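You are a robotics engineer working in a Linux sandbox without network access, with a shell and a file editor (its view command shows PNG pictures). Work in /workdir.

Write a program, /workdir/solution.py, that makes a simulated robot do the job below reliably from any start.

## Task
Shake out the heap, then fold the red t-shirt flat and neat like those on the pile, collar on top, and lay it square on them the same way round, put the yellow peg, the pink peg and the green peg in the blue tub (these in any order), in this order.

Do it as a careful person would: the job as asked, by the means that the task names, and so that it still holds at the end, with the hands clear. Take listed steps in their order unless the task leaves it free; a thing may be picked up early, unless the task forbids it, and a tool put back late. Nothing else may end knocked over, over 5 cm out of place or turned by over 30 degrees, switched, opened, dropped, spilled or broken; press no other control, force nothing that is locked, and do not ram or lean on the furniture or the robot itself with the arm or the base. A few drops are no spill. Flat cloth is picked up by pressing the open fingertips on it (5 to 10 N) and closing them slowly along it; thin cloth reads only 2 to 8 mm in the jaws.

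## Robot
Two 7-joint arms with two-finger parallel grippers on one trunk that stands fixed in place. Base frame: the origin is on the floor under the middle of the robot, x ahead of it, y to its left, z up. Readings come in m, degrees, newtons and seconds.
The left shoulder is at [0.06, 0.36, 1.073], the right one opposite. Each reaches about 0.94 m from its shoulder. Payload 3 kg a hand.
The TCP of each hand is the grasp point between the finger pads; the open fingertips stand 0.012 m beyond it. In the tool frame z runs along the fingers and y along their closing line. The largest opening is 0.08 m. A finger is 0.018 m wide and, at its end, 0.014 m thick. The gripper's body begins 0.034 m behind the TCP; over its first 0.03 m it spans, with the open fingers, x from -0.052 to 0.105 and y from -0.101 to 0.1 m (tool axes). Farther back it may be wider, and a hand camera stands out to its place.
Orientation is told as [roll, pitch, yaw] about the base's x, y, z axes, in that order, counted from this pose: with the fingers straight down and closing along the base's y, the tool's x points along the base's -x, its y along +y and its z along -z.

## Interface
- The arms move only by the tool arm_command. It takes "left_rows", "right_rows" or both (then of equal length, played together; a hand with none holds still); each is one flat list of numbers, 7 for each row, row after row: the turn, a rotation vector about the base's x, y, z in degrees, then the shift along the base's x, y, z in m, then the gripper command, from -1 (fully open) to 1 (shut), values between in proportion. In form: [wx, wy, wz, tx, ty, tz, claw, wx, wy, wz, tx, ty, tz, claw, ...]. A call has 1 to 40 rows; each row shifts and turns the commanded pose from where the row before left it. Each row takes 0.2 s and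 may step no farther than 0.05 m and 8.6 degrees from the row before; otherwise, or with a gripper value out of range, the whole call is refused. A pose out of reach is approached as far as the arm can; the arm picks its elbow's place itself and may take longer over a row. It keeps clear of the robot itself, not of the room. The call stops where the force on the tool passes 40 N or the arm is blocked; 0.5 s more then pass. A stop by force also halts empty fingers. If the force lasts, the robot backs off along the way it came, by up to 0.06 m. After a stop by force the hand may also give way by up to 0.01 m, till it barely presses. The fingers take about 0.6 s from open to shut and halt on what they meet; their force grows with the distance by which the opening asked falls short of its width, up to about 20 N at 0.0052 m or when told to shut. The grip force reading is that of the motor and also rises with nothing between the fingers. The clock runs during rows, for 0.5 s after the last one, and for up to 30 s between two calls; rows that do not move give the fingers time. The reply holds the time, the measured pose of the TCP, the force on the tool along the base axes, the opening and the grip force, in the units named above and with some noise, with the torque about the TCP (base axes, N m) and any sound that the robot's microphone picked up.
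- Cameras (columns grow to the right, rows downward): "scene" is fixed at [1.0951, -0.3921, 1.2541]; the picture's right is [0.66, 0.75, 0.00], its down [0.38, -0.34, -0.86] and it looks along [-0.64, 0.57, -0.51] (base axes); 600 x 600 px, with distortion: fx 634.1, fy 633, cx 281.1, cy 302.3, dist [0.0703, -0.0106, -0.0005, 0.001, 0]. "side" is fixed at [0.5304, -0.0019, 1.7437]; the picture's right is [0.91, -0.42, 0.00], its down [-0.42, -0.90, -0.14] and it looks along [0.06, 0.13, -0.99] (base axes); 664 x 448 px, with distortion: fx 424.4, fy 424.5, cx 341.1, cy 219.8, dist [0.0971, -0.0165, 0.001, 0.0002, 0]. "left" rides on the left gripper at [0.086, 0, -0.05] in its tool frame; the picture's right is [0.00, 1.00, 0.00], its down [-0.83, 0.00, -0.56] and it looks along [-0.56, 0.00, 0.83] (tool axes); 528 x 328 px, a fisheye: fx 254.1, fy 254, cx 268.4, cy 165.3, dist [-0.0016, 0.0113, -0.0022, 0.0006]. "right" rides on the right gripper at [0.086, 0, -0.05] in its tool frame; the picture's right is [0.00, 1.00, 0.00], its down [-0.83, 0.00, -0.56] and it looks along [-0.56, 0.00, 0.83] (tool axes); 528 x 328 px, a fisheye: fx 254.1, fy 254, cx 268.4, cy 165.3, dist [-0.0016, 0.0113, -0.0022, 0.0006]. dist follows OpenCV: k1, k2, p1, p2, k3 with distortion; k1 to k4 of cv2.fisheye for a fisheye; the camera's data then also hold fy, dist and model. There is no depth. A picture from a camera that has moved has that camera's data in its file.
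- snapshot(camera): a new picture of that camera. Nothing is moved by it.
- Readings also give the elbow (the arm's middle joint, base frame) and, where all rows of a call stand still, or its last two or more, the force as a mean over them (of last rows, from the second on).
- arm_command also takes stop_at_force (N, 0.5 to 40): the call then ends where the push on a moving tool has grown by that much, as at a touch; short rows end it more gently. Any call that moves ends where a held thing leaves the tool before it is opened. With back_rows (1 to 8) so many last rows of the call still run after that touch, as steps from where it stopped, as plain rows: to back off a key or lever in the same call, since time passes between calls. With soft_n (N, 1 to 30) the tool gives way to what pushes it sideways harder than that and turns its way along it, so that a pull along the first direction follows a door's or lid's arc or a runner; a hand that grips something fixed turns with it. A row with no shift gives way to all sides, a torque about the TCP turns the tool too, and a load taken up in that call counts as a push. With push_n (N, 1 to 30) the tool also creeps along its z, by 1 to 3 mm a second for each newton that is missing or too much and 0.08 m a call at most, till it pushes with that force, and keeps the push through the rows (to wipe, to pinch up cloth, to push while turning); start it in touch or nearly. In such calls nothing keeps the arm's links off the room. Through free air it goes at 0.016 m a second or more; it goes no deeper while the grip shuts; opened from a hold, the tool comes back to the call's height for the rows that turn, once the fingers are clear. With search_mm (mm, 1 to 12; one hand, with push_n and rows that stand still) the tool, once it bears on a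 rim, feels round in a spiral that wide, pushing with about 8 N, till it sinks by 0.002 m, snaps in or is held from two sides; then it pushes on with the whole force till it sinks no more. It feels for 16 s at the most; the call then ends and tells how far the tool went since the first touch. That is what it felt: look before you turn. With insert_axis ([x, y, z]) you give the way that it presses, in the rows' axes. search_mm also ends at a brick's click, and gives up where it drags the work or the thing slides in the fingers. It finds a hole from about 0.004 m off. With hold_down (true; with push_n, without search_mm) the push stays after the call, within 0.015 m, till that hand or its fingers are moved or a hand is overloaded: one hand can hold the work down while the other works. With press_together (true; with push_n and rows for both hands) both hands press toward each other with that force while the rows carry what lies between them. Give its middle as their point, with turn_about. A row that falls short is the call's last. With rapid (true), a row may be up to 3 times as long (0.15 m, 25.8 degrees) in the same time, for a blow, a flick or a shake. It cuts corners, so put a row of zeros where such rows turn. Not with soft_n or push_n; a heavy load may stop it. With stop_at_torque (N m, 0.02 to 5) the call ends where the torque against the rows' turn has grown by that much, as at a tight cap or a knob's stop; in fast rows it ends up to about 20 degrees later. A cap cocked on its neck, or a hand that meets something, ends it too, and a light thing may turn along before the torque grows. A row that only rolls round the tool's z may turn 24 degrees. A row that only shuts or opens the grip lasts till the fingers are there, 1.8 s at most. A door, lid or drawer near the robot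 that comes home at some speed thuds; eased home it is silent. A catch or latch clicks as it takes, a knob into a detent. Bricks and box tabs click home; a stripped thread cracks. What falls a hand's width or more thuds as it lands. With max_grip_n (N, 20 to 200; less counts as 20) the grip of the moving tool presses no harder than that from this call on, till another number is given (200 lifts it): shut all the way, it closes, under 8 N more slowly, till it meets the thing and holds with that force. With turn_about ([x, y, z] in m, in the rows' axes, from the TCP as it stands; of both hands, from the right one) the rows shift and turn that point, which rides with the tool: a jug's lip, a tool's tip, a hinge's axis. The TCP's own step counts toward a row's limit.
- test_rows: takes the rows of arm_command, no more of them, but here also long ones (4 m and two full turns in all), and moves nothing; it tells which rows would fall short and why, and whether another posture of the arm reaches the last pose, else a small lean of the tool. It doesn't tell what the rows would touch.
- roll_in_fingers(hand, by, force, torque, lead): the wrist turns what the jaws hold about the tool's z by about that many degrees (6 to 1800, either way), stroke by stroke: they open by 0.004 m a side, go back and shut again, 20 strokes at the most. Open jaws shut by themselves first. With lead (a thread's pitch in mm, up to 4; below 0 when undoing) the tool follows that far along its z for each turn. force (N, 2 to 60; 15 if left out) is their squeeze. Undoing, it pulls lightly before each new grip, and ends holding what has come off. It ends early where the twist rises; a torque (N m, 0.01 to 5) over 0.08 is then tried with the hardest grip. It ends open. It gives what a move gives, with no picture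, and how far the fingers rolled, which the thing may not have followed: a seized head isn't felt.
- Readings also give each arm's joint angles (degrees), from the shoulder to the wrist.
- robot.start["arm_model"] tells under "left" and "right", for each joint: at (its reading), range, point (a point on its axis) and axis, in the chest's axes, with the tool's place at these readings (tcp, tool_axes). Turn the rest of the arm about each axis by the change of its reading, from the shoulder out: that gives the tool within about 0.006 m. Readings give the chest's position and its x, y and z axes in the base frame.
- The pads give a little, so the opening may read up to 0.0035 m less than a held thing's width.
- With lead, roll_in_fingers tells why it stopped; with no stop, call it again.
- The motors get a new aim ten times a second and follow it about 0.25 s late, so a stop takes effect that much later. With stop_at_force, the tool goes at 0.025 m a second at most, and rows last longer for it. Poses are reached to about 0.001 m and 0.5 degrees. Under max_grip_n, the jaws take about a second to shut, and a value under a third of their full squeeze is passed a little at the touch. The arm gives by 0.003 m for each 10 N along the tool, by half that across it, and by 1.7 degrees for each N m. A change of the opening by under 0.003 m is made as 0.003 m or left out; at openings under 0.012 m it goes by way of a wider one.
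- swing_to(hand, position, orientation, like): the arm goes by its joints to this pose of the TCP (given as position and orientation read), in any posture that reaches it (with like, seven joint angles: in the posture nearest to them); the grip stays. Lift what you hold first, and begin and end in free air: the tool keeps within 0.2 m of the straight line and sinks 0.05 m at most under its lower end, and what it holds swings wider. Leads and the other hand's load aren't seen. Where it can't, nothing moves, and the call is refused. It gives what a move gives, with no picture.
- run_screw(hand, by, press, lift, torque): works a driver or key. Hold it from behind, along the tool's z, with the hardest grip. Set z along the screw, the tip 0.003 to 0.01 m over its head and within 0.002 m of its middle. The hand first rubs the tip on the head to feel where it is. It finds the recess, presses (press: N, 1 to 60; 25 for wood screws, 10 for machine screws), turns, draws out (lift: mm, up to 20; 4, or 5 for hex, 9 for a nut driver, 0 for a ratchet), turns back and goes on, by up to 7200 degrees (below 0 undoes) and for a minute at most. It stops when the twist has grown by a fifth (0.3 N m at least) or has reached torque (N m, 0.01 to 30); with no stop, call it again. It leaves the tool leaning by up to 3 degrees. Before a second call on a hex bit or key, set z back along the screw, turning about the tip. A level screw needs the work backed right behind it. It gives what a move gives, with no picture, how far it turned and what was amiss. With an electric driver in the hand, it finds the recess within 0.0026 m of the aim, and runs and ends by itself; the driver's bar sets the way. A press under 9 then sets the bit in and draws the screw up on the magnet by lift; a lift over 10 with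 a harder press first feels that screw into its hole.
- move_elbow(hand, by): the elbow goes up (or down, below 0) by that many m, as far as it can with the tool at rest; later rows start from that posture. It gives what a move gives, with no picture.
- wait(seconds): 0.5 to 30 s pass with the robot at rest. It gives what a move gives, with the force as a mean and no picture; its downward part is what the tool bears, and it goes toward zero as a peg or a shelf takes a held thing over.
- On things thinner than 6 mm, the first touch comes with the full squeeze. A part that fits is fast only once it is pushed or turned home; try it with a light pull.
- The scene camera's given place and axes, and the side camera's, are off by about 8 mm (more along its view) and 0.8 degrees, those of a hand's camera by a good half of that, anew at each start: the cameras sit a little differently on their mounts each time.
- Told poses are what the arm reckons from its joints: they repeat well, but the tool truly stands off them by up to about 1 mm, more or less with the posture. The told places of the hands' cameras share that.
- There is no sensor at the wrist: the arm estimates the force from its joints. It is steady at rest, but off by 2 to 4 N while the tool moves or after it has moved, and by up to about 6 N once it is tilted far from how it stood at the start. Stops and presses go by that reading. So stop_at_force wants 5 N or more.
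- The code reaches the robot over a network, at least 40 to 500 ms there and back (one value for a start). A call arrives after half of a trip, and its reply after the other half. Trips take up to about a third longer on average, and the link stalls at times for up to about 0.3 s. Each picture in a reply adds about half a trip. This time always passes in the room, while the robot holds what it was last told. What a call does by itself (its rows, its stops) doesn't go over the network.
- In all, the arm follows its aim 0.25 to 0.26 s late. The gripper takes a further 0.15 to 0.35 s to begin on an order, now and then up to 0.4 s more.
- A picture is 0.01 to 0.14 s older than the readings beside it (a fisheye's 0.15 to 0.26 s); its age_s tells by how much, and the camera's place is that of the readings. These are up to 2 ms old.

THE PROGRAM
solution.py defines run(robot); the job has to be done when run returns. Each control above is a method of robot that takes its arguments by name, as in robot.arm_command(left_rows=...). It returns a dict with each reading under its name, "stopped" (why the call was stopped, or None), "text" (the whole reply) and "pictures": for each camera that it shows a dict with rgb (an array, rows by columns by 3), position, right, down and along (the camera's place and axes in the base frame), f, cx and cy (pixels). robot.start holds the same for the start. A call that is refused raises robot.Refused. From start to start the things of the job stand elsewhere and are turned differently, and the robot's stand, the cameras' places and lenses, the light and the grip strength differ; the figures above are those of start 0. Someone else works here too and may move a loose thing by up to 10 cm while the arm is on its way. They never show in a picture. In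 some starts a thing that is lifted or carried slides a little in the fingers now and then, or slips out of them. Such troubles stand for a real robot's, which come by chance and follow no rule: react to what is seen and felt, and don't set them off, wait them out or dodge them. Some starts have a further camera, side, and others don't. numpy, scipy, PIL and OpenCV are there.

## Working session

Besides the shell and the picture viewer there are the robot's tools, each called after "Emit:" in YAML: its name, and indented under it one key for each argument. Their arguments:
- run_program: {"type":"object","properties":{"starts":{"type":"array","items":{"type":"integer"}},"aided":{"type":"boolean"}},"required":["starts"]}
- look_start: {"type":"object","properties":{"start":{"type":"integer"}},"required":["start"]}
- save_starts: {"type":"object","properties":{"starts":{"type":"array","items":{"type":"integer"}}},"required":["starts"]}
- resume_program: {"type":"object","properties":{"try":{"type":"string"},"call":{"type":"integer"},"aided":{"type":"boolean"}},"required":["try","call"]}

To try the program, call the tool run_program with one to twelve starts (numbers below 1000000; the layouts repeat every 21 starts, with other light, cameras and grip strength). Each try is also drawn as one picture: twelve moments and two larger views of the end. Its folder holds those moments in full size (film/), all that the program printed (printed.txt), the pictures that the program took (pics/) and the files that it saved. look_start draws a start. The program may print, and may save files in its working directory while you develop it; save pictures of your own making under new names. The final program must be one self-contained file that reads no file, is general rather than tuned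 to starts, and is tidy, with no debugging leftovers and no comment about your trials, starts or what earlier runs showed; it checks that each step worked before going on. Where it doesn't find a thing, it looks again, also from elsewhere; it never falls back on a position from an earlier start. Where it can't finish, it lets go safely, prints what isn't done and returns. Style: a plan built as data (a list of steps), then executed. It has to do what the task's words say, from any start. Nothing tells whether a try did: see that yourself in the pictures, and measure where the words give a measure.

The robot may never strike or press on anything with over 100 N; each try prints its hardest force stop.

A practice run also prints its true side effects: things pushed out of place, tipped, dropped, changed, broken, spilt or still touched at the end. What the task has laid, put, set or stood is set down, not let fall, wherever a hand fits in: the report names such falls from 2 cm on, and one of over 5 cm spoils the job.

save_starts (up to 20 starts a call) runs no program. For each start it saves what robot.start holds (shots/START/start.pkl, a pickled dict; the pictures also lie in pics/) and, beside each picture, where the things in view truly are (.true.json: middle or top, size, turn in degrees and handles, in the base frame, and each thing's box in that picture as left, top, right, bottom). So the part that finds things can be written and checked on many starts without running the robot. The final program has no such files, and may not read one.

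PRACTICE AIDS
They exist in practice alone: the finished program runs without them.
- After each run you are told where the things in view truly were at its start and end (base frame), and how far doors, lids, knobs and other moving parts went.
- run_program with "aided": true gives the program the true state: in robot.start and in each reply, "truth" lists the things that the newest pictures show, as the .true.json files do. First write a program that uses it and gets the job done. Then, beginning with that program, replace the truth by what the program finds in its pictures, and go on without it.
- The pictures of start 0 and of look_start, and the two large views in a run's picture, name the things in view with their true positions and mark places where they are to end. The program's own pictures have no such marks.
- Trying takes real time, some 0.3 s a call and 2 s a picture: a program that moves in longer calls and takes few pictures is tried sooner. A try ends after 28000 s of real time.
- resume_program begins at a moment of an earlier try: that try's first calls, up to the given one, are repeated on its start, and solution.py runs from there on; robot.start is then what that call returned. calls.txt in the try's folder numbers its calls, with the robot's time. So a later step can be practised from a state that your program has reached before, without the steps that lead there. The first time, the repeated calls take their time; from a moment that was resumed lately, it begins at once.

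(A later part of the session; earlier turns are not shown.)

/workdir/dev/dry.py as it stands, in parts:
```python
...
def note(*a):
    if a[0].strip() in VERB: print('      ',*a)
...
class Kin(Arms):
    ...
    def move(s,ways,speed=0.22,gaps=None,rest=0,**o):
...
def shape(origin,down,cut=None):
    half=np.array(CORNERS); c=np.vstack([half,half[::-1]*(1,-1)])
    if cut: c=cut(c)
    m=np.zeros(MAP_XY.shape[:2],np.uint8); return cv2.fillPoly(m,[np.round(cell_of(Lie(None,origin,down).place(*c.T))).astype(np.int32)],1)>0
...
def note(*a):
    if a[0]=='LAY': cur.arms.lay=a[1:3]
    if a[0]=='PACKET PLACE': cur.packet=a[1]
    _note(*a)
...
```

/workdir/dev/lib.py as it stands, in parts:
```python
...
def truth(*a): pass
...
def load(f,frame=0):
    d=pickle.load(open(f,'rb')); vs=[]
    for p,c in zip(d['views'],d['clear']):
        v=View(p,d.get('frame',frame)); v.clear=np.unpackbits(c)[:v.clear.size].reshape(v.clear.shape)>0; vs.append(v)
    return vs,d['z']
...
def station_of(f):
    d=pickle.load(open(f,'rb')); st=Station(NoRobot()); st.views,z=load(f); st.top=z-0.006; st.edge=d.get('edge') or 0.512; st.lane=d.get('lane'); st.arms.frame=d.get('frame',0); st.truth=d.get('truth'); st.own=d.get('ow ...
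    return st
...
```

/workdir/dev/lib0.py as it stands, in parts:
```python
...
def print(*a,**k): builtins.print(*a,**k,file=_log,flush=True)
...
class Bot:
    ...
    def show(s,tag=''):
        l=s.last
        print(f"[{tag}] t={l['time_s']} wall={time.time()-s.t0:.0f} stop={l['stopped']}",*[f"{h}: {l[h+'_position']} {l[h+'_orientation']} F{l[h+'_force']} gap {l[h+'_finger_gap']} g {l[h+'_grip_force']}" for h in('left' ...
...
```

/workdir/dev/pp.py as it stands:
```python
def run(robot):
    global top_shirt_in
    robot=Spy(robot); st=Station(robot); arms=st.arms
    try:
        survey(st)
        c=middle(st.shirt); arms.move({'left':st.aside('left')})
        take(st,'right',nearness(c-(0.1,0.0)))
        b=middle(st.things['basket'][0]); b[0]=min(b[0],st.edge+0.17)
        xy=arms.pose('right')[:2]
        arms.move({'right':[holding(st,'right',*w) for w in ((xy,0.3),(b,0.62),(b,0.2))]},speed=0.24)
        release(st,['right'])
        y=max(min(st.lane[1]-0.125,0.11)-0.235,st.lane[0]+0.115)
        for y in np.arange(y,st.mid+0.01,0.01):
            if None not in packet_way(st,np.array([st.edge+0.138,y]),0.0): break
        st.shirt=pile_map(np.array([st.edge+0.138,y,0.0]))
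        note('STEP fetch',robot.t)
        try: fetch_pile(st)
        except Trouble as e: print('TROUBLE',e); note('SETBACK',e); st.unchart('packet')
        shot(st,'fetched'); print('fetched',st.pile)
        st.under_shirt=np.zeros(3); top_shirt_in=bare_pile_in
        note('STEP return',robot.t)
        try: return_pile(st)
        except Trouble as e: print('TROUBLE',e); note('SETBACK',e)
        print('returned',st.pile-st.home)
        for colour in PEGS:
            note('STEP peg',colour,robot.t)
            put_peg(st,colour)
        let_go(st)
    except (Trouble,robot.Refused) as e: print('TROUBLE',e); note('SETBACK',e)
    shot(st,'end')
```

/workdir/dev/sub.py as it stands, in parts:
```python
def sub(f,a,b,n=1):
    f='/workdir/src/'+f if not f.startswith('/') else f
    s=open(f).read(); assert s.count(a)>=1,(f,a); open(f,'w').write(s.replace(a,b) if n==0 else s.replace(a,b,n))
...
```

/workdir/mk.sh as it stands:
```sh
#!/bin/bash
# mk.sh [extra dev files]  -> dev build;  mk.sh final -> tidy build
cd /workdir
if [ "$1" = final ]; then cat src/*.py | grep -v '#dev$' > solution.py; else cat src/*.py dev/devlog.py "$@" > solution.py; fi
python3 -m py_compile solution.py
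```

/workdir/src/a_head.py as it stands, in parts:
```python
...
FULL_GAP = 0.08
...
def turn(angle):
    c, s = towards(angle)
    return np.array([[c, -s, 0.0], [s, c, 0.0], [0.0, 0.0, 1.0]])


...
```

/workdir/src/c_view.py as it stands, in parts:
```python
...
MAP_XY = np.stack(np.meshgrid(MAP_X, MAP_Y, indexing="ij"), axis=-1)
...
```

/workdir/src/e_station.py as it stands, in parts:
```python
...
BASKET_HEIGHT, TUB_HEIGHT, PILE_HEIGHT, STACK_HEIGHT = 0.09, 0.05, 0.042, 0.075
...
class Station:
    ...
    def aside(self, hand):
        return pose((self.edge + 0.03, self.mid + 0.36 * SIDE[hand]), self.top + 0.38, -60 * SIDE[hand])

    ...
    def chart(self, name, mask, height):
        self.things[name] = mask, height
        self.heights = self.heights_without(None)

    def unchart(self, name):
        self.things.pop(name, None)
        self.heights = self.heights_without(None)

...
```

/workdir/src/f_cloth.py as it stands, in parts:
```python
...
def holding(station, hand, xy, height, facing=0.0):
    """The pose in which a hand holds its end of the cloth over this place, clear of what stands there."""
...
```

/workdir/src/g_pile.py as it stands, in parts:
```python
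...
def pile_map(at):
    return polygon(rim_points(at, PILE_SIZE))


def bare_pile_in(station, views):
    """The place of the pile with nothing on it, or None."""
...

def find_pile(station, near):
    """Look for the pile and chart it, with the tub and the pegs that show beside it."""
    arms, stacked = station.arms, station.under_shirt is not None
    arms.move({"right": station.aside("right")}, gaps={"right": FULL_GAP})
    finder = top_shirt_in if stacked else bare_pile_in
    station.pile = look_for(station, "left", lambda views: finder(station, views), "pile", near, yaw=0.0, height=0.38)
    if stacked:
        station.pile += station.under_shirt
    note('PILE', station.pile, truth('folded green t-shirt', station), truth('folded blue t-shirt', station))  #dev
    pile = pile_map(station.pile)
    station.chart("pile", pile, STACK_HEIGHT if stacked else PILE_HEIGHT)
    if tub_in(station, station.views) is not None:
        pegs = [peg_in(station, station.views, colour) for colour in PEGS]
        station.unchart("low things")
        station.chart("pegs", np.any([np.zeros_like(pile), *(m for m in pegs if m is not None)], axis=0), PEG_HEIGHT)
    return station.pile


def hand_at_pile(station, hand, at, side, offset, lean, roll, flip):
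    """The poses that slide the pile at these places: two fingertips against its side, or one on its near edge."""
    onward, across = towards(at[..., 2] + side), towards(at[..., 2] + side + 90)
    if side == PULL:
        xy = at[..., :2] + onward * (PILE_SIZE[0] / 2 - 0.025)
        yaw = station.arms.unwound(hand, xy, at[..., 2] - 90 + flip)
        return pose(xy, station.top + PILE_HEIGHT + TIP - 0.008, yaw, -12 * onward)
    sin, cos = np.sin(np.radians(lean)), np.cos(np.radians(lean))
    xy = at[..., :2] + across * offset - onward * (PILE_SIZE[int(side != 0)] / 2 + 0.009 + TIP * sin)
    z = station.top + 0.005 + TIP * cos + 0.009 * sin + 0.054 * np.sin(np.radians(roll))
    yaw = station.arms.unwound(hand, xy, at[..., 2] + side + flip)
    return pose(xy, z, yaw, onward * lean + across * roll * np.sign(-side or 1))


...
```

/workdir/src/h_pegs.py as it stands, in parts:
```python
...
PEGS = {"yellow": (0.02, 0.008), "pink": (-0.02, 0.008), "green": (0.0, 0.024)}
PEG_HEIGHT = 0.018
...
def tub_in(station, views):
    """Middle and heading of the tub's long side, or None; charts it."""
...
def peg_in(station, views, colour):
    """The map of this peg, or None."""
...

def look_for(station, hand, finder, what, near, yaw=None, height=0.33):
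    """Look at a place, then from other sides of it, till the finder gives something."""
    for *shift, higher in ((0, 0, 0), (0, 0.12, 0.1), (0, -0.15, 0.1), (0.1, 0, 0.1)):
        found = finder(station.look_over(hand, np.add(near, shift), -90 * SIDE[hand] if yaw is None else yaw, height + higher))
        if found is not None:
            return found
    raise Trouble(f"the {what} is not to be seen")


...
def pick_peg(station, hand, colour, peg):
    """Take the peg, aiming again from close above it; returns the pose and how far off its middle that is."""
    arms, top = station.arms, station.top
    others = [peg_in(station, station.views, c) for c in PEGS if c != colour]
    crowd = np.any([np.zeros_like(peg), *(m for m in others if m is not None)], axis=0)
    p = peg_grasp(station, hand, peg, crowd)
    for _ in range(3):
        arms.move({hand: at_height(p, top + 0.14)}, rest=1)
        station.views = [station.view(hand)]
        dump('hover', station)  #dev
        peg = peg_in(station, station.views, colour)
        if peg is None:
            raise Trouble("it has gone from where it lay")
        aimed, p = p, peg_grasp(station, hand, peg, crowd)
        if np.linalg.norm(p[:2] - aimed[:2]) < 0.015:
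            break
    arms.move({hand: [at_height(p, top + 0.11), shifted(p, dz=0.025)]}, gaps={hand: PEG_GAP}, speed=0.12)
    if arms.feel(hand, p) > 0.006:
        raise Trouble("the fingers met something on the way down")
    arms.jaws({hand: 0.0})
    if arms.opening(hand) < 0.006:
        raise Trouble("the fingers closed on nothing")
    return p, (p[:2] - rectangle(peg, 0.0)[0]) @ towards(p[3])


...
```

View /workdir/runs/034_start8/film.png

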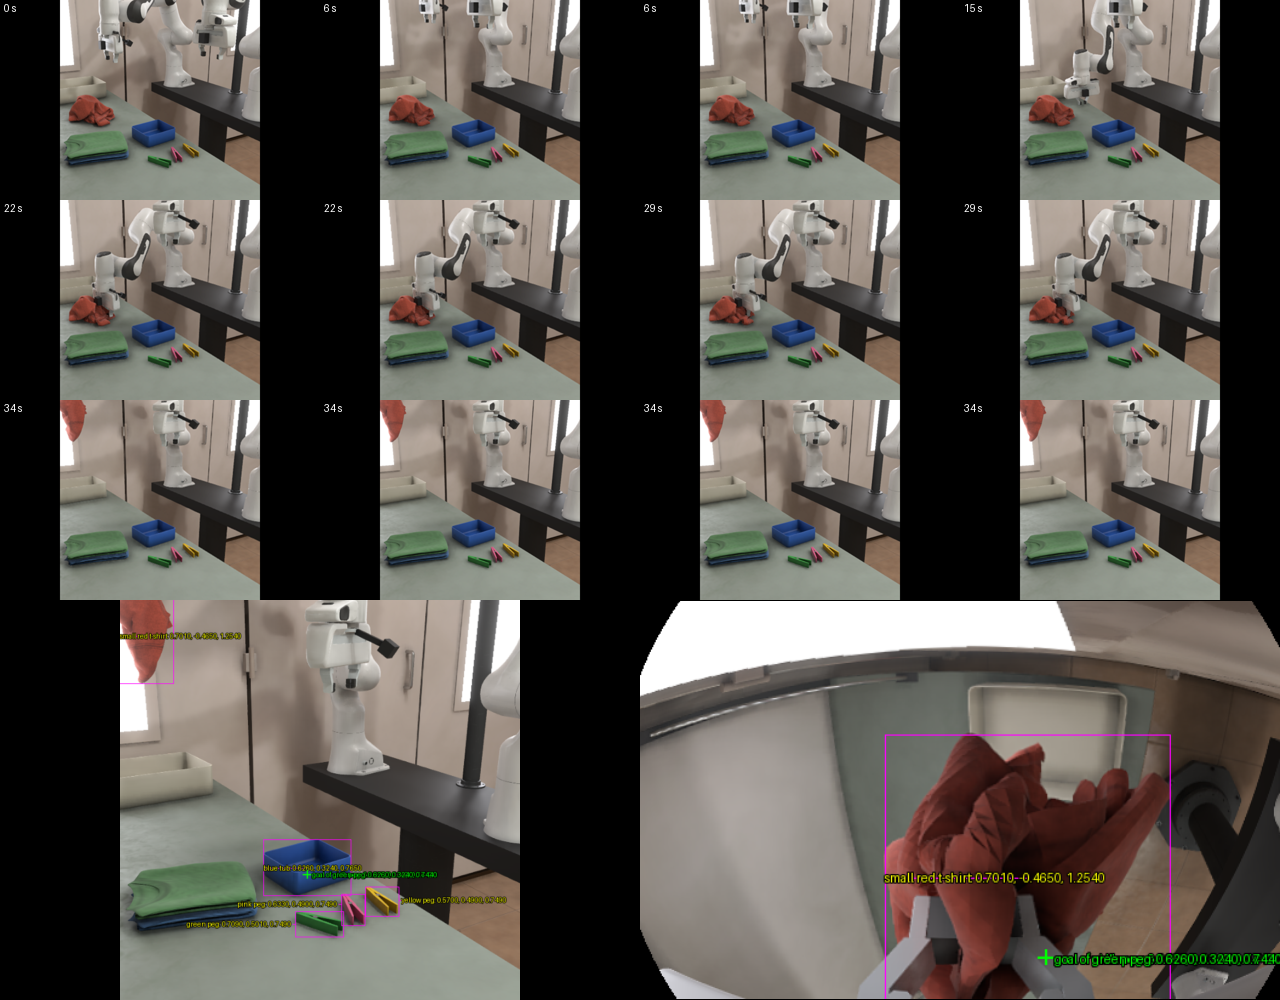

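```bash
cd /workdir && grep -h "passed its limit" runs/*/log.txt | grep -v "push_n" | grep -v SETBACK | cut -c1-230 | tail -20; for s in 5 7 10; do grep -B1 "passed its" runs/034_start$s/log.txt | cut -c1-200 | head -2; done; cat dev/dryp.py
```

```text
  #8 t=12.7 w=18 {'stop_at_force': 6} R[ 0.541 -0.181  0.753][ 0  0 90]F[ 0.7 -0.7 -1.2] 20.5mm 0.0N stopped in row 10 (right hand): the force on the tool passed its limit at 40 N (the readings are from after the stop); t 
<run_path>.Trouble: stopped in row 10 (right hand): the force on the tool passed its limit at 40 N (the readings are from after the stop); the commanded pose is now the measured one
  #8 t=13.7 w=19 {'stop_at_force': 6} R[ 0.545 -0.223  0.752][ 0  0 90]F[-0.1 -0.3  0.1] 20.4mm 0.0N stopped in row 10 (right hand): the force on the tool passed its limit at 40 N (the readings are from after the stop); t 
<run_path>.Trouble: stopped in row 10 (right hand): the force on the tool passed its limit at 40 N (the readings are from after the stop); the commanded pose is now the measured one
  #8 t=15.5 w=18 {'stop_at_force': 6} R[ 0.543 -0.176  0.752][ 0  0 90]F[0.  0.1 0.8] 20.0mm 0.1N stopped in row 11 (right hand): the force on the tool passed its limit at 40 N (the readings are from after the stop); t 
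<run_path>.Trouble: stopped in row 11 (right hand): the force on the tool passed its limit at 40 N (the readings are from after the stop); the commanded pose is now the measured one
  #82 t=218.1 w=1583 {'stop_at_force': 6} L[0.786 0.088 0.785][  8   9 -74]F[-0.2  2.2  7.3] 59.8mm 0.7N stopped in row 3 (left hand): the force on the tool passed its limit at 41 N (the readings are from after the stop); the 
  #105 t=259.2 w=1708  L[0.783 0.089 0.792][  4  10 -82]F[-1.1  0.8  2.2] 59.8mm 0.0N stopped in row 12 (left hand): the force on the tool passed its limit at 40 N (the readings are from after the stop); th 
  #57 t=129.7 w=999  L[0.794 0.138 0.792][  0  10 -89]F[ 1.1 -1.4  2.6] 60.1mm 0.1N stopped in row 12 (left hand): the force on the tool passed its limit at 40 N (the readings are from after the stop); th 
  #122 t=284.3 w=2089 {'stop_at_force': 6} L[0.763 0.115 0.784][  4   9 -53]F[-2.8  0.4  6.5] 60.1mm 0.1N stopped in row 3 (left hand): the force on the tool passed its limit at 42 N (the readings are from after the stop); the 
  #132 t=299.2 w=2139  L[0.786 0.116 0.786][   0   10 -118]F[-2.1 -0.4  2.6] 60.1mm 0.2N stopped in row 12 (left hand): the force on the tool passed its limit at 40 N (the readings are from after the stop); th 
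  #120 t=276.7 w=1971  L[ 0.671 -0.119  0.888][  2  -7 -60]F[-2.2  1.3 -2.5] 40.2mm 0.0N stopped in row 7 (left hand): the force on the tool passed its limit at 40 N (the readings are from after the stop); the 
  #36 t=91.7 w=594  L[0.633 0.024 0.753][   0    0 -118]F[-0.3 -1.6  1.4] 3.5mm 37.5N stopped in row 1 (left hand): the force on the tool passed its limit at 40 N (the readings are from after the stop); the 
  #79 t=208.2 w=1394  R[ 0.687 -0.299  0.782][  1  -2 -79]F[-0.6  0.9  5.5] 59.5mm 0.0N stopped in row 27 (right hand): the force on the tool passed its limit at 40 N (the readings are from after the stop); t 
  #94 t=235.4 w=1432 {'stop_at_force': 6} R[ 0.687 -0.299  0.782][  1  -3 -77]F[-1.7  1.4  7. ] 59.5mm 0.0N stopped in row 3 (right hand): the force on the tool passed its limit at 43 N (the readings are from after the stop); th 
  #14 t=35.5 w=169  R[ 0.685 -0.496  1.33 ][-19   8  88]F[-5.3  3.3 -1.1] 6.5mm 18.2N stopped in row 26 (right hand): the force on the tool passed its limit at 40 N (the readings are from after the stop); t 
  #14 t=36.9 w=161  R[ 0.681 -0.537  1.127][-10   3  89]F[-0.4  1.8  0.4] 7.8mm 33.7N stopped in row 31 (right hand): the force on the tool passed its limit at 40 N (the readings are from after the stop); t 
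  #14 t=39.0 w=179  R[ 0.691 -0.492  1.322][-19   6  89]F[-0.2  3.   0.3] 3.0mm 7.5N stopped in row 26 (right hand): the force on the tool passed its limit at 40 N (the readings are from after the stop); t 
  #14 t=40.3 w=190  R[ 0.685 -0.534  0.972][-1  1 90]F[ 1.2  3.9 -1.9] 9.0mm 23.3N stopped in row 30 (right hand): the force on the tool passed its limit at 40 N (the readings are from after the stop); t 
  #14 t=34.3 w=156  R[ 0.691 -0.495  1.341][-21   7  87]F[-1.3  8.1  1.2] 8.4mm 33.3N stopped in row 26 (right hand): the force on the tool passed its limit at 54 N (the readings are from after the stop); t 
  #13 t=33.1 w=137 {'push_n': 7} R[ 0.699 -0.     0.763][ 0  0 21]F[-0.9 -0.8  7. ] 3.7mm 9.5N  
  #14 t=39.0 w=179  R[ 0.691 -0.492  1.322][-19   6  89]F[-0.2  3.   0.3] 3.0mm 7.5N stopped in row 26 (right hand): the force on the tool passed its limit at 40 N (the readings are from after the sto
  #13 t=33.2 w=125 {'push_n': 7} R[ 0.705 -0.026  0.76 ][ 0  0 34]F[1.  0.9 8.5] 9.7mm 26.0N  
  #14 t=40.3 w=190  R[ 0.685 -0.534  0.972][-1  1 90]F[ 1.2  3.9 -1.9] 9.0mm 23.3N stopped in row 30 (right hand): the force on the tool passed its limit at 40 N (the readings are from after the stop)
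  #13 t=29.9 w=100 {'push_n': 7} R[0.703 0.012 0.759][ 0  0 17]F[-2.1 -1.   6.9] 7.3mm 21.2N  
  #14 t=35.5 w=169  R[ 0.685 -0.496  1.33 ][-19   8  88]F[-5.3  3.3 -1.1] 6.5mm 18.2N stopped in row 26 (right hand): the force on the tool passed its limit at 40 N (the readings are from after the st
exec(open('/workdir/dev/dry.py').read().split("if __name__")[0])
rng=np.random.default_rng(int(os.environ.get('SEED',1)))
def find_pile(st,near):
    st.chart('pile',pile_map(st.pile),STACK_HEIGHT if st.under_shirt is not None else PILE_HEIGHT); return st.pile
def slide(st,side,hand,poses,goal):
    err=np.r_[rng.normal(0,0.004,2),rng.normal(0,1.5)]
    st.log.append(f'{side}{hand[0]}({goal[0]:.2f},{goal[1]:.2f},{goal[2]:.0f})'); st.pile=goal+err; find_pile(st,None)
def packet_place(st):
    first = max(min(st.lane[1] - 0.125, 0.11) - 0.235, st.lane[0] + 0.115)
    for y in np.arange(first,st.mid+0.01,0.01):
        place=np.array([st.edge+0.138,y])
        if None not in packet_way(st,place,0.0): return place
def ready(n):
    st=setup(n); st.log=[]; st.things.pop('low things'); place=packet_place(st)
    st.chart('tub',rect_map(*st.T['blue tub']),0.05); st.chart('pegs',np.any([rect_map(*v) for k,v in st.T.items() if k.endswith('peg')],axis=0),0.018)
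    c,a,_=st.T['folded green t-shirt']; st.pile=np.r_[c[:2],a+90]; st.shirt=rect_map(place,0,[0.226,0.2]); st.look=lambda:None
    return st
if __name__=='__main__':
  for n in map(int,sys.argv[1:]):
    st=ready(n); t0=time.time(); home=st.pile
    try:
        fetch_pile(st); st.log.append('|')
        st.under_shirt=np.zeros(3); find_pile(st,None); return_pile(st); r='ok'
    except Trouble as e: r='TROUBLE '+str(e)
    print(n,home.round(2),*st.log,'off',(st.pile-home).round(3),r,'%.0fs'%(time.time()-t0),flush=True)
```

```bash
cd /workdir && cat dev/lib.py | head -50; ls runs/032_start0 runs/033_start11
```

```text
import pickle,glob,re,os,time
for _f in sorted(glob.glob('/workdir/src/[a-y]_*.py')): exec(compile(open(_f).read(),_f,'exec'))
np.set_printoptions(precision=3,suppress=True,linewidth=200)
def note(*a): pass
def dump(*a): pass
def truth(*a): pass
def shot(*a): pass
def load(f,frame=0):
    d=pickle.load(open(f,'rb')); vs=[]
    for p,c in zip(d['views'],d['clear']):
        v=View(p,d.get('frame',frame)); v.clear=np.unpackbits(c)[:v.clear.size].reshape(v.clear.shape)>0; vs.append(v)
    return vs,d['z']
class NoRobot:
    start={h+'_finger_gap':0.08 for h in HANDS}
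def station_of(f):
    d=pickle.load(open(f,'rb')); st=Station(NoRobot()); st.views,z=load(f); st.top=z-0.006; st.edge=d.get('edge') or 0.512; st.lane=d.get('lane'); st.arms.frame=d.get('frame',0); st.truth=d.get('truth'); st.own=d.get('own')
    return st
def top(views,z):
    acc=np.zeros((*MAP_XY.shape[:2],3)); W=np.zeros(MAP_XY.shape[:2])+1e-9
    for v in views:
        rgb,c=v.from_above(z,v.picture['rgb'],v.clear); w=c/(np.linalg.norm(MAP_XY-v.position[:2],axis=2)**2+0.05)**6
        acc+=rgb*w[...,None]; W+=w
    return np.ascontiguousarray((acc/W[...,None]).astype(np.uint8)[...,::-1])
def sheet(ims,cols,out='/workdir/dev/m.jpg'):
    ims=list(ims)
    while len(ims)%cols: ims.append(np.zeros_like(ims[0]))
    cv2.imwrite(out,np.vstack([np.hstack(ims[i:i+cols]) for i in range(0,len(ims),cols)]))
runs/032_start0:
calls.txt
chart.pkl
film
film.png
log.txt
pics
printed.txt
solution.py
v01_first.jpg
v01_first.pkl
v02_lane.jpg
v02_lane.pkl
v03_look.jpg
v03_look.pkl
v04_over.jpg
v04_over.pkl

runs/033_start11:
calls.txt
chart.pkl
film
film.png
log.txt
pics
printed.txt
solution.py
v01_first.jpg
v01_first.pkl
v02_lane.jpg
v02_lane.pkl
v03_look.jpg
v03_look.pkl
v04_over.jpg
v04_over.pkl
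```

```bash
cd /workdir && cat > dev/t_pv.py <<'EOF'
exec(open('/workdir/dev/lib.py').read())
for r in sorted(glob.glob('/workdir/runs/03[23]_start*')):
    if not os.path.exists(r+'/v04_over.pkl'): continue
    T=pickle.load(open(r+'/chart.pkl','rb'))['truth']; out=[]
    for f in ('v02_lane','v04_over'):
        st=station_of(f'{r}/{f}.pkl'); st.things={'x':(np.zeros(MAP_XY.shape[:2],bool),0)}
        p=bare_pile_in(st,st.views[:1]); t=T['folded green t-shirt']; tp=np.r_[(turn(-st.arms.frame)@t['centre'])[:2],t['yaw']+90-st.arms.frame]
        tub=tub_in(st,st.views[:1])
        out.append((None if p is None else ((p-tp)*(1000,1000,1)).round().astype(int), tub is not None, sum(peg_in(st,st.views[:1],c) is not None for c in PEGS)))
    print(r[-8:],*out)
EOF
python3 dev/t_pv.py
```

```text
2_start0 (array([-11,  -2,   0]), True, 3) (array([-10,  -2,   0]), False, 2)
2_start1 (array([-12,  -7,   2]), True, 3) (array([-9, -4,  0]), False, 2)
_start10 (array([ 0, -3, -3]), True, 3) (array([1, 0, 0]), False, 2)
2_start2 (array([-8,  2, -1]), True, 3) (array([-6,  2,  0]), False, 1)
2_start3 (array([-11,   4,  -1]), True, 3) (array([-7,  4,  0]), False, 1)
2_start4 (array([-6, -1,  1]), True, 3) (array([-2,  0,  1]), False, 2)
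2_start5 (array([-1, -4,  1]), True, 3) (array([ 0, -3, -1]), False, 1)
2_start6 (array([ 0,  1, -1]), True, 3) (array([-2,  0,  0]), False, 2)
2_start7 (array([ 0, -5,  0]), True, 3) (array([ 2, -4,  1]), False, 1)
2_start8 (array([  1, -10,   0]), True, 3) (array([ 3, -8,  2]), False, 2)
_start11 (array([-1, -6,  0]), True, 3) (array([ 3, -4,  0]), False, 2)
_start12 (array([ 1, -1, -1]), True, 3) (array([ 1,  0, -1]), False, 2)
_start13 (array([-5,  5,  0]), True, 3) (array([-5,  3,  1]), False, 2)
_start14 (array([-7, -3, -2]), True, 3) (array([-2, -1,  0]), False, 2)
_start15 (array([-15,  -6,   1]), True, 3) (array([-8, -2,  1]), False, 2)
_start17 (array([-1, -1,  1]), True, 3) (array([-4, -1,  0]), False, 1)
_start18 (array([-17,  -7,   0]), True, 3) (array([-9, -6,  0]), False, 1)
_start19 (array([-5, -2,  2]), True, 3) (array([-1, -2,  2]), False, 2)
_start20 (array([-9,  1,  0]), True, 3) (array([-3,  2,  0]), False, 2)
```

```bash
cd /workdir && cat dev/sub.py && python3 - <<'EOF'
exec(open('/workdir/dev/sub.py').read())
s=open('src/g_pile.py').read()
a=s.index('def find_pile'); b=s.index('def hand_at_pile')
s=s[:a]+'''def find_pile(station, near):
    """Look for the tub with the pegs beside it, and for the pile; chart them."""
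    stacked = station.under_shirt is not None
    station.arms.move({"right": station.aside("right")}, gaps={"right": FULL_GAP})
    look_for(station, "left", lambda views: tub_in(station, views), "tub",
             (station.edge + 0.16, station.lane[1] + 0.07), yaw=0.0, height=0.42)
    station.unchart("low things")
    station.chart("pegs", pegs_in(station, station.views, PEGS), PEG_HEIGHT)
    finder = top_shirt_in if stacked else bare_pile_in
    station.pile = look_for(station, "left", lambda views: finder(station, views), "pile", near, yaw=0.0, height=0.38)
    if stacked:
        station.pile += station.under_shirt
    note('PILE', station.pile, truth('folded green t-shirt', station), truth('folded blue t-shirt', station))  #dev
    station.chart("pile", pile_map(station.pile), STACK_HEIGHT if stacked else PILE_HEIGHT)


'''+s[b:]
open('src/g_pile.py','w').write(s)
s=open('src/h_pegs.py').read()
s=s.replace('''def look_for(''','''def pegs_in(station, views, colours):
    """The map of those of these pegs that show."""
    pegs = [peg_in(station, views, colour) for colour in colours]
    return np.any([np.zeros(MAP_XY.shape[:2], bool), *(peg for peg in pegs if peg is not None)], axis=0)


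def look_for(''')
s=s.replace('''    others = [peg_in(station, station.views, c) for c in PEGS if c != colour]
    crowd = np.any([np.zeros_like(peg), *(m for m in others if m is not None)], axis=0)
''','''    crowd = pegs_in(station, station.views, set(PEGS) - {colour})
''')
open('src/h_pegs.py','w').write(s)
s=open('dev/pp.py').read()
s=s.replace('''        arms.move({'right':[holding(st,'right',*w) for w in ((xy,0.3),(b,0.62),(b,0.2))]},speed=0.24)
''','''        for w in ((xy,0.35),(b,0.45),(b,0.2)):
            for k in range(3):
                try: arms.move({'right':holding(st,'right',*w)},speed=0.2); break
                except Trouble as e: note('IGNORED',e)
''')
s=s.replace('''        for colour in PEGS:
''','''        for colour in []:
''')
open('dev/pp.py','w').write(s)
EOF
./mk.sh dev/pp.py
```

```text
def sub(f,a,b,n=1):
    f='/workdir/src/'+f if not f.startswith('/') else f
    s=open(f).read(); assert s.count(a)>=1,(f,a); open(f,'w').write(s.replace(a,b) if n==0 else s.replace(a,b,n))
def cut(f,a,b,new):
    """replace from the start of a up to (not including) b"""
    f='/workdir/src/'+f; s=open(f).read(); i=s.index(a); k=len(s) if b is None else s.index(b,i+1); open(f,'w').write(s[:i]+new+s[k:])
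```

Emit:
run_program:
  starts: [0,1,2,3,4,5,6,7,8,10,11,12]
  aided: true

```text
start 0: the program ran to its end; ended at 112 s after 47 calls; force stops 0; side effects: tee pile was pushed out of place; picture: runs/035_start0/film.png
truly, at the start (base frame, m): small red t-shirt middle [0.77, -0.113, 0.775], its own corners (two of the hem, then the upper outer ends) [[0.763, -0.157, 0.741], [0.743, -0.107, 0.742], [0.76, 0.003, 0.741], [0.828, -0.153, 0.741]], the middle of its top edge [0.771, -0.083, 0.796], 18% lying open; yellow peg middle [0.555, 0.381, 0.749], turned -144.0 degrees; peg tub top [0.643, 0.187, 0.744], turned -58.0 degrees; pink peg middle [0.641, 0.384, 0.749], turned -94.0 degrees; green peg middle [0.702, 0.365, 0.749], turned -90.0 degrees; blue tub middle [0.643, 0.187, 0.765], turned -58.0 degrees
truly, at the end (base frame, m): small red t-shirt middle [0.7, -0.52, 0.787], its own corners (two of the hem, then the upper outer ends) [[0.67, -0.575, 0.758], [0.639, -0.579, 0.753], [0.608, -0.486, 0.799], [0.703, -0.523, 0.745]], the middle of its top edge [0.661, -0.476, 0.809], 16% lying open; yellow peg middle [0.555, 0.381, 0.749], turned -144.0 degrees; peg tub top [0.638, 0.191, 0.744], turned -56.0 degrees; pink peg middle [0.641, 0.384, 0.749], turned -94.0 degrees; green peg middle [0.702, 0.365, 0.749], turned -90.0 degrees; blue tub middle [0.638, 0.191, 0.765], turned -56.0 degrees; washing basket middle [0.791, -0.487, 0.785], turned -5.0 degrees
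TROUBLE the pile can't be brought within reach
fetched [ 0.905  0.066 18.034]
TROUBLE the pile is not back in its place
returned [ 0.022 -0.122 12.324]

start 1: the program ran to its end; ended at 174 s after 71 calls; force stops 0; side effects: none; picture: runs/035_start1/film.png
truly, at the start (base frame, m): small red t-shirt middle [0.773, -0.041, 0.772], its own corners (two of the hem, then the upper outer ends) [[0.694, -0.046, 0.741], [0.766, -0.037, 0.741], [0.822, -0.139, 0.741], [0.718, 0.036, 0.741]], the middle of its top edge [0.857, -0.063, 0.745], 21% lying open; yellow peg middle [0.574, 0.437, 0.749], turned -91.0 degrees; peg tub top [0.632, 0.259, 0.744], turned -89.0 degrees; pink peg middle [0.634, 0.416, 0.749], turned -93.0 degrees; green peg middle [0.701, 0.436, 0.749], turned -104.0 degrees; blue tub middle [0.632, 0.259, 0.765], turned -89.0 degrees
truly, at the end (base frame, m): small red t-shirt middle [0.71, -0.48, 0.781], its own corners (two of the hem, then the upper outer ends) [[0.687, -0.533, 0.774], [0.712, -0.542, 0.745], [0.74, -0.429, 0.745], [0.644, -0.506, 0.745]], the middle of its top edge [0.694, -0.503, 0.747], 17% lying open; yellow peg middle [0.574, 0.437, 0.749], turned -91.0 degrees; peg tub top [0.632, 0.259, 0.744], turned -89.0 degrees; pink peg middle [0.634, 0.416, 0.749], turned -93.0 degrees; green peg middle [0.701, 0.436, 0.749], turned -104.0 degrees; blue tub middle [0.632, 0.259, 0.765], turned -89.0 degrees; washing basket middle [0.779, -0.447, 0.785], turned -5.0 degrees
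fetched [ 0.78   0.039 -9.462]
returned [  0.006  -0.001 -17.383]

start 2: the program ran to its end; ended at 187 s after 74 calls; force stops 0; side effects: none; picture: runs/035_start2/film.png
truly, at the start (base frame, m): small red t-shirt middle [0.767, -0.11, 0.772], its own corners (two of the hem, then the upper outer ends) [[0.846, -0.105, 0.741], [0.774, -0.114, 0.741], [0.718, -0.011, 0.741], [0.822, -0.186, 0.741]], the middle of its top edge [0.683, -0.087, 0.745], 20% lying open; yellow peg middle [0.584, 0.412, 0.749], turned -92.0 degrees; peg tub top [0.608, 0.218, 0.744], turned -97.0 degrees; pink peg middle [0.635, 0.358, 0.749], turned -83.0 degrees; green peg middle [0.687, 0.375, 0.749], turned -92.0 degrees; blue tub middle [0.608, 0.218, 0.765], turned -97.0 degrees
truly, at the end (base frame, m): small red t-shirt middle [0.688, -0.541, 0.778], its own corners (two of the hem, then the upper outer ends) [[0.653, -0.487, 0.746], [0.661, -0.546, 0.758], [0.657, -0.601, 0.768], [0.719, -0.465, 0.745]], the middle of its top edge [0.633, -0.578, 0.745], 15% lying open; yellow peg middle [0.584, 0.412, 0.749], turned -92.0 degrees; peg tub top [0.608, 0.218, 0.744], turned -97.0 degrees; pink peg middle [0.635, 0.358, 0.749], turned -83.0 degrees; green peg middle [0.687, 0.375, 0.749], turned -92.0 degrees; blue tub middle [0.608, 0.218, 0.765], turned -97.0 degrees; washing basket middle [0.721, -0.519, 0.785], turned -4.0 degrees
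fetched [ 0.788  0.032 -6.483]
returned [-0.006 -0.009 -5.574]

start 3: the program ran to its end; ended at 216 s after 80 calls; force stops 3, the hardest at 40 N; side effects: none; picture: runs/035_start3/film.png
truly, at the start (base frame, m): small red t-shirt middle [0.77, -0.063, 0.775], its own corners (two of the hem, then the upper outer ends) [[0.763, -0.107, 0.741], [0.743, -0.057, 0.742], [0.76, 0.053, 0.741], [0.828, -0.103, 0.741]], the middle of its top edge [0.771, -0.033, 0.796], 18% lying open; yellow peg middle [0.561, 0.465, 0.749], turned 102.0 degrees; peg tub top [0.635, 0.287, 0.744], turned -67.0 degrees; pink peg middle [0.621, 0.459, 0.749], turned -80.0 degrees; green peg middle [0.69, 0.451, 0.749], turned -70.0 degrees; blue tub middle [0.635, 0.287, 0.765], turned -67.0 degrees; folded green t-shirt middle [0.889, 0.269, 0.771], turned -95.0 degrees; folded blue t-shirt middle [0.89, 0.266, 0.75], turned -97.0 degrees
truly, at the end (base frame, m): small red t-shirt middle [0.688, -0.49, 0.773], its own corners (two of the hem, then the upper outer ends) [[0.664, -0.562, 0.805], [0.615, -0.56, 0.753], [0.594, -0.488, 0.796], [0.697, -0.511, 0.745]], the middle of its top edge [0.674, -0.425, 0.751], 19% lying open; yellow peg middle [0.561, 0.465, 0.749], turned 102.0 degrees; peg tub top [0.635, 0.287, 0.744], turned -67.0 degrees; pink peg middle [0.621, 0.459, 0.749], turned -80.0 degrees; green peg middle [0.69, 0.451, 0.749], turned -70.0 degrees; blue tub middle [0.635, 0.287, 0.765], turned -67.0 degrees; washing basket middle [0.726, -0.458, 0.785], turned -2.0 degrees
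fetched [  0.792   0.053 -10.784]
returned [  0.023  -0.002 -22.386]

start 4: the program ran to its end; ended at 147 s after 53 calls; force stops 1, the hardest at 40 N; side effects: tee pile was pushed out of place; picture: runs/035_start4/film.png
truly, at the start (base frame, m): small red t-shirt middle [0.773, -0.041, 0.772], its own corners (two of the hem, then the upper outer ends) [[0.694, -0.046, 0.741], [0.766, -0.037, 0.741], [0.822, -0.139, 0.741], [0.718, 0.036, 0.741]], the middle of its top edge [0.857, -0.063, 0.745], 21% lying open; yellow peg middle [0.564, 0.46, 0.749], turned -70.0 degrees; peg tub top [0.62, 0.277, 0.744], turned -76.0 degrees; pink peg middle [0.629, 0.464, 0.749], turned -107.0 degrees; green peg middle [0.702, 0.442, 0.749], turned -91.0 degrees; blue tub middle [0.62, 0.277, 0.765], turned -76.0 degrees
truly, at the end (base frame, m): small red t-shirt middle [0.714, -0.479, 0.791], its own corners (two of the hem, then the upper outer ends) [[0.675, -0.507, 0.771], [0.682, -0.549, 0.75], [0.71, -0.425, 0.745], [0.659, -0.519, 0.811]], the middle of its top edge [0.7, -0.492, 0.761], 15% lying open; yellow peg middle [0.564, 0.46, 0.749], turned -70.0 degrees; peg tub top [0.62, 0.277, 0.744], turned -76.0 degrees; pink peg middle [0.629, 0.464, 0.749], turned -107.0 degrees; green peg middle [0.702, 0.442, 0.749], turned -91.0 degrees; blue tub middle [0.62, 0.277, 0.765], turned -76.0 degrees; washing basket middle [0.804, -0.445, 0.785], turned 0.0 degrees
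fetched [ 0.746  0.102 -0.   ]
TROUBLE stopped in row 14 (left hand): the force on the tool passed its limit at 40 N (the readings are from after the stop); the commanded pose is now the measured one
returned [ -0.123  -0.166 -10.305]

start 5: the program ran to its end; ended at 143 s after 55 calls; force stops 4, the hardest at 40 N; side effects: tee pile was pushed out of place; picture: runs/035_start5/film.png
truly, at the start (base frame, m): small red t-shirt middle [0.767, -0.009, 0.772], its own corners (two of the hem, then the upper outer ends) [[0.846, -0.005, 0.741], [0.774, -0.014, 0.741], [0.718, 0.089, 0.741], [0.822, -0.086, 0.741]], the middle of its top edge [0.683, 0.013, 0.745], 20% lying open; yellow peg middle [0.57, 0.5, 0.749], turned -91.0 degrees; peg tub top [0.624, 0.276, 0.744], turned -72.0 degrees; pink peg middle [0.629, 0.446, 0.749], turned -101.0 degrees; green peg middle [0.688, 0.472, 0.749], turned -105.0 degrees; blue tub middle [0.624, 0.276, 0.765], turned -72.0 degrees
truly, at the end (base frame, m): small red t-shirt middle [0.723, -0.412, 0.788], its own corners (two of the hem, then the upper outer ends) [[0.651, -0.41, 0.777], [0.696, -0.428, 0.802], [0.72, -0.498, 0.832], [0.792, -0.467, 0.762]], the middle of its top edge [0.708, -0.477, 0.769], 17% lying open; yellow peg middle [0.57, 0.5, 0.749], turned -91.0 degrees; peg tub top [0.624, 0.276, 0.744], turned -72.0 degrees; pink peg middle [0.629, 0.446, 0.749], turned -101.0 degrees; green peg middle [0.688, 0.472, 0.749], turned -105.0 degrees; blue tub middle [0.624, 0.276, 0.765], turned -72.0 degrees; washing basket middle [0.791, -0.361, 0.785], turned 8.0 degrees
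fetched [  0.808   0.093 -20.854]
TROUBLE stopped in row 31 (left hand): the force on the tool passed its limit at 40 N (the readings are from after the stop); the commanded pose is now the measured one
returned [ -0.084  -0.281 -19.065]

start 6: the program ran to its end; ended at 264 s after 90 calls; force stops 0; side effects: none; picture: runs/035_start6/film.png
truly, at the start (base frame, m): small red t-shirt middle [0.767, -0.109, 0.772], its own corners (two of the hem, then the upper outer ends) [[0.846, -0.105, 0.741], [0.774, -0.114, 0.741], [0.718, -0.011, 0.741], [0.822, -0.186, 0.741]], the middle of its top edge [0.683, -0.087, 0.745], 20% lying open; yellow peg middle [0.555, 0.422, 0.749], turned -33.0 degrees; peg tub top [0.606, 0.209, 0.744], turned -86.0 degrees; pink peg middle [0.634, 0.337, 0.749], turned -102.0 degrees; green peg middle [0.705, 0.384, 0.749], turned -111.0 degrees; blue tub middle [0.606, 0.209, 0.765], turned -86.0 degrees
truly, at the end (base frame, m): small red t-shirt middle [0.823, 0.105, 0.756], its own corners (two of the hem, then the upper outer ends) [[0.928, 0.134, 0.741], [0.826, 0.119, 0.742], [0.758, 0.204, 0.741], [0.926, -0.036, 0.743]], the middle of its top edge [0.712, 0.078, 0.742], 32% lying open; yellow peg middle [0.555, 0.422, 0.749], turned -33.0 degrees; peg tub top [0.605, 0.209, 0.744], turned -86.0 degrees; pink peg middle [0.634, 0.337, 0.749], turned -102.0 degrees; green peg middle [0.705, 0.384, 0.749], turned -111.0 degrees; blue tub middle [0.605, 0.209, 0.765], turned -86.0 degrees; washing basket middle [0.726, -0.488, 0.785], turned -11.0 degrees
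fetched [  0.79    0.046 -10.62 ]
returned [ -0.015   0.009 -18.472]

start 7: the program ran to its end; ended at 96 s after 38 calls; force stops 0; side effects: tee pile was pushed out of place; picture: runs/035_start7/film.png
truly, at the start (base frame, m): small red t-shirt middle [0.77, -0.037, 0.775], its own corners (two of the hem, then the upper outer ends) [[0.777, 0.007, 0.741], [0.797, -0.043, 0.742], [0.779, -0.153, 0.741], [0.712, 0.003, 0.741]], the middle of its top edge [0.769, -0.066, 0.797], 18% lying open; yellow peg middle [0.584, 0.42, 0.749], turned -93.0 degrees; peg tub top [0.641, 0.296, 0.744], turned -94.0 degrees; pink peg middle [0.63, 0.442, 0.749], turned -83.0 degrees; green peg middle [0.684, 0.449, 0.749], turned -96.0 degrees; blue tub middle [0.641, 0.296, 0.765], turned -94.0 degrees
truly, at the end (base frame, m): small red t-shirt middle [0.71, -0.49, 0.81], its own corners (two of the hem, then the upper outer ends) [[0.631, -0.476, 0.84], [0.738, -0.471, 0.746], [0.682, -0.536, 0.79], [0.694, -0.524, 0.804]], the middle of its top edge [0.733, -0.511, 0.85], 12% lying open; yellow peg middle [0.584, 0.42, 0.749], turned -93.0 degrees; peg tub top [0.641, 0.296, 0.744], turned -94.0 degrees; pink peg middle [0.63, 0.442, 0.749], turned -83.0 degrees; green peg middle [0.684, 0.449, 0.749], turned -96.0 degrees; blue tub middle [0.641, 0.296, 0.765], turned -94.0 degrees; washing basket middle [0.797, -0.43, 0.785], turned 1.0 degrees
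TROUBLE the pile can't be brought within reach
fetched [ 0.948  0.195 28.301]
TROUBLE the pile is not back in its place
returned [ 0.074 -0.142  6.983]

start 8: the program ran to its end; ended at 210 s after 82 calls; force stops 6, the hardest at 44 N; side effects: none; picture: runs/035_start8/film.png
truly, at the start (base frame, m): small red t-shirt middle [0.77, -0.013, 0.775], its own corners (two of the hem, then the upper outer ends) [[0.763, -0.057, 0.741], [0.743, -0.007, 0.742], [0.76, 0.103, 0.741], [0.828, -0.053, 0.741]], the middle of its top edge [0.771, 0.017, 0.796], 18% lying open; yellow peg middle [0.57, 0.49, 0.749], turned -93.0 degrees; peg tub top [0.626, 0.324, 0.744], turned -85.0 degrees; pink peg middle [0.633, 0.49, 0.749], turned -107.0 degrees; green peg middle [0.709, 0.501, 0.749], turned -59.0 degrees; blue tub middle [0.626, 0.324, 0.765], turned -85.0 degrees
truly, at the end (base frame, m): small red t-shirt middle [0.691, -0.454, 0.778], its own corners (two of the hem, then the upper outer ends) [[0.659, -0.523, 0.832], [0.638, -0.528, 0.831], [0.583, -0.476, 0.771], [0.709, -0.462, 0.745]], the middle of its top edge [0.658, -0.39, 0.759], 18% lying open; yellow peg middle [0.57, 0.49, 0.749], turned -93.0 degrees; peg tub top [0.626, 0.324, 0.744], turned -85.0 degrees; pink peg middle [0.633, 0.49, 0.749], turned -107.0 degrees; green peg middle [0.709, 0.501, 0.749], turned -59.0 degrees; blue tub middle [0.626, 0.324, 0.765], turned -85.0 degrees; washing basket middle [0.727, -0.413, 0.785], turned 3.0 degrees
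fetched [  0.758   0.119 -11.821]
returned [  0.032   0.001 -16.629]

start 10: the program ran to its end; ended at 147 s after 62 calls; force stops 5, the hardest at 46 N; side effects: tee pile was pushed out of place; picture: runs/035_start10/film.png
truly, at the start (base frame, m): small red t-shirt middle [0.773, 0.009, 0.772], its own corners (two of the hem, then the upper outer ends) [[0.694, 0.004, 0.741], [0.766, 0.013, 0.741], [0.822, -0.089, 0.741], [0.718, 0.086, 0.741]], the middle of its top edge [0.857, -0.013, 0.745], 21% lying open; yellow peg middle [0.57, 0.49, 0.749], turned -90.0 degrees; peg tub top [0.642, 0.324, 0.744], turned -57.0 degrees; pink peg middle [0.627, 0.47, 0.749], turned -91.0 degrees; green peg middle [0.683, 0.474, 0.749], turned -94.0 degrees; blue tub middle [0.642, 0.324, 0.765], turned -57.0 degrees
truly, at the end (base frame, m): small red t-shirt middle [0.684, -0.474, 0.789], its own corners (two of the hem, then the upper outer ends) [[0.642, -0.523, 0.75], [0.758, -0.485, 0.767], [0.721, -0.4, 0.745], [0.637, -0.528, 0.741]], the middle of its top edge [0.673, -0.492, 0.823], 19% lying open; yellow peg middle [0.57, 0.49, 0.749], turned -90.0 degrees; peg tub top [0.642, 0.324, 0.744], turned -57.0 degrees; pink peg middle [0.627, 0.47, 0.749], turned -91.0 degrees; green peg middle [0.683, 0.474, 0.749], turned -94.0 degrees; blue tub middle [0.642, 0.324, 0.765], turned -57.0 degrees; washing basket middle [0.794, -0.364, 0.785], turned 12.0 degrees
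fetched [  0.772   0.097 -11.041]
TROUBLE stopped in row 8 (left hand): the force on the tool passed its limit at 40 N (the readings are from after the stop); the commanded pose is now the measured one
returned [ -0.109  -0.239 -13.644]

start 11: the program ran to its end; ended at 195 s after 71 calls; force stops 0; side effects: none; picture: runs/035_start11/film.png
truly, at the start (base frame, m): small red t-shirt middle [0.77, -0.113, 0.775], its own corners (two of the hem, then the upper outer ends) [[0.763, -0.157, 0.741], [0.743, -0.107, 0.742], [0.76, 0.003, 0.741], [0.828, -0.153, 0.741]], the middle of its top edge [0.771, -0.083, 0.796], 18% lying open; yellow peg middle [0.547, 0.441, 0.749], turned 102.0 degrees; peg tub top [0.607, 0.237, 0.744], turned -88.0 degrees; pink peg middle [0.625, 0.406, 0.749], turned -75.0 degrees; green peg middle [0.677, 0.394, 0.749], turned -85.0 degrees; blue tub middle [0.607, 0.237, 0.765], turned -88.0 degrees
truly, at the end (base frame, m): small red t-shirt middle [0.689, -0.519, 0.778], its own corners (two of the hem, then the upper outer ends) [[0.638, -0.594, 0.765], [0.622, -0.561, 0.791], [0.64, -0.395, 0.762], [0.709, -0.535, 0.745]], the middle of its top edge [0.682, -0.457, 0.757], 17% lying open; yellow peg middle [0.547, 0.441, 0.749], turned 102.0 degrees; peg tub top [0.607, 0.237, 0.744], turned -88.0 degrees; pink peg middle [0.625, 0.406, 0.749], turned -75.0 degrees; green peg middle [0.677, 0.394, 0.749], turned -85.0 degrees; blue tub middle [0.607, 0.237, 0.765], turned -88.0 degrees; washing basket middle [0.768, -0.492, 0.785], turned -1.0 degrees
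fetched [  0.796   0.066 -11.31 ]
returned [  0.014   0.009 -10.715]

start 12: the program ran to its end; ended at 177 s after 71 calls; force stops 0; side effects: none; picture: runs/035_start12/film.png
truly, at the start (base frame, m): small red t-shirt middle [0.767, -0.11, 0.772], its own corners (two of the hem, then the upper outer ends) [[0.846, -0.105, 0.741], [0.774, -0.114, 0.741], [0.718, -0.011, 0.741], [0.822, -0.186, 0.741]], the middle of its top edge [0.683, -0.087, 0.745], 20% lying open; yellow peg middle [0.57, 0.39, 0.749], turned -90.0 degrees; peg tub top [0.605, 0.229, 0.744], turned -87.0 degrees; pink peg middle [0.63, 0.398, 0.749], turned -69.0 degrees; green peg middle [0.706, 0.404, 0.749], turned -97.0 degrees; blue tub middle [0.605, 0.229, 0.765], turned -87.0 degrees
truly, at the end (base frame, m): small red t-shirt middle [0.691, -0.509, 0.796], its own corners (two of the hem, then the upper outer ends) [[0.732, -0.432, 0.75], [0.646, -0.529, 0.748], [0.633, -0.511, 0.745], [0.702, -0.595, 0.792]], the middle of its top edge [0.649, -0.531, 0.819], 15% lying open; yellow peg middle [0.57, 0.39, 0.749], turned -90.0 degrees; peg tub top [0.605, 0.229, 0.744], turned -87.0 degrees; pink peg middle [0.63, 0.398, 0.749], turned -69.0 degrees; green peg middle [0.706, 0.404, 0.749], turned -97.0 degrees; blue tub middle [0.605, 0.229, 0.765], turned -87.0 degrees; washing basket middle [0.766, -0.468, 0.785], turned -6.0 degrees
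fetched [  0.792   0.065 -11.821]
returned [ -0.009   0.007 -10.593]
```

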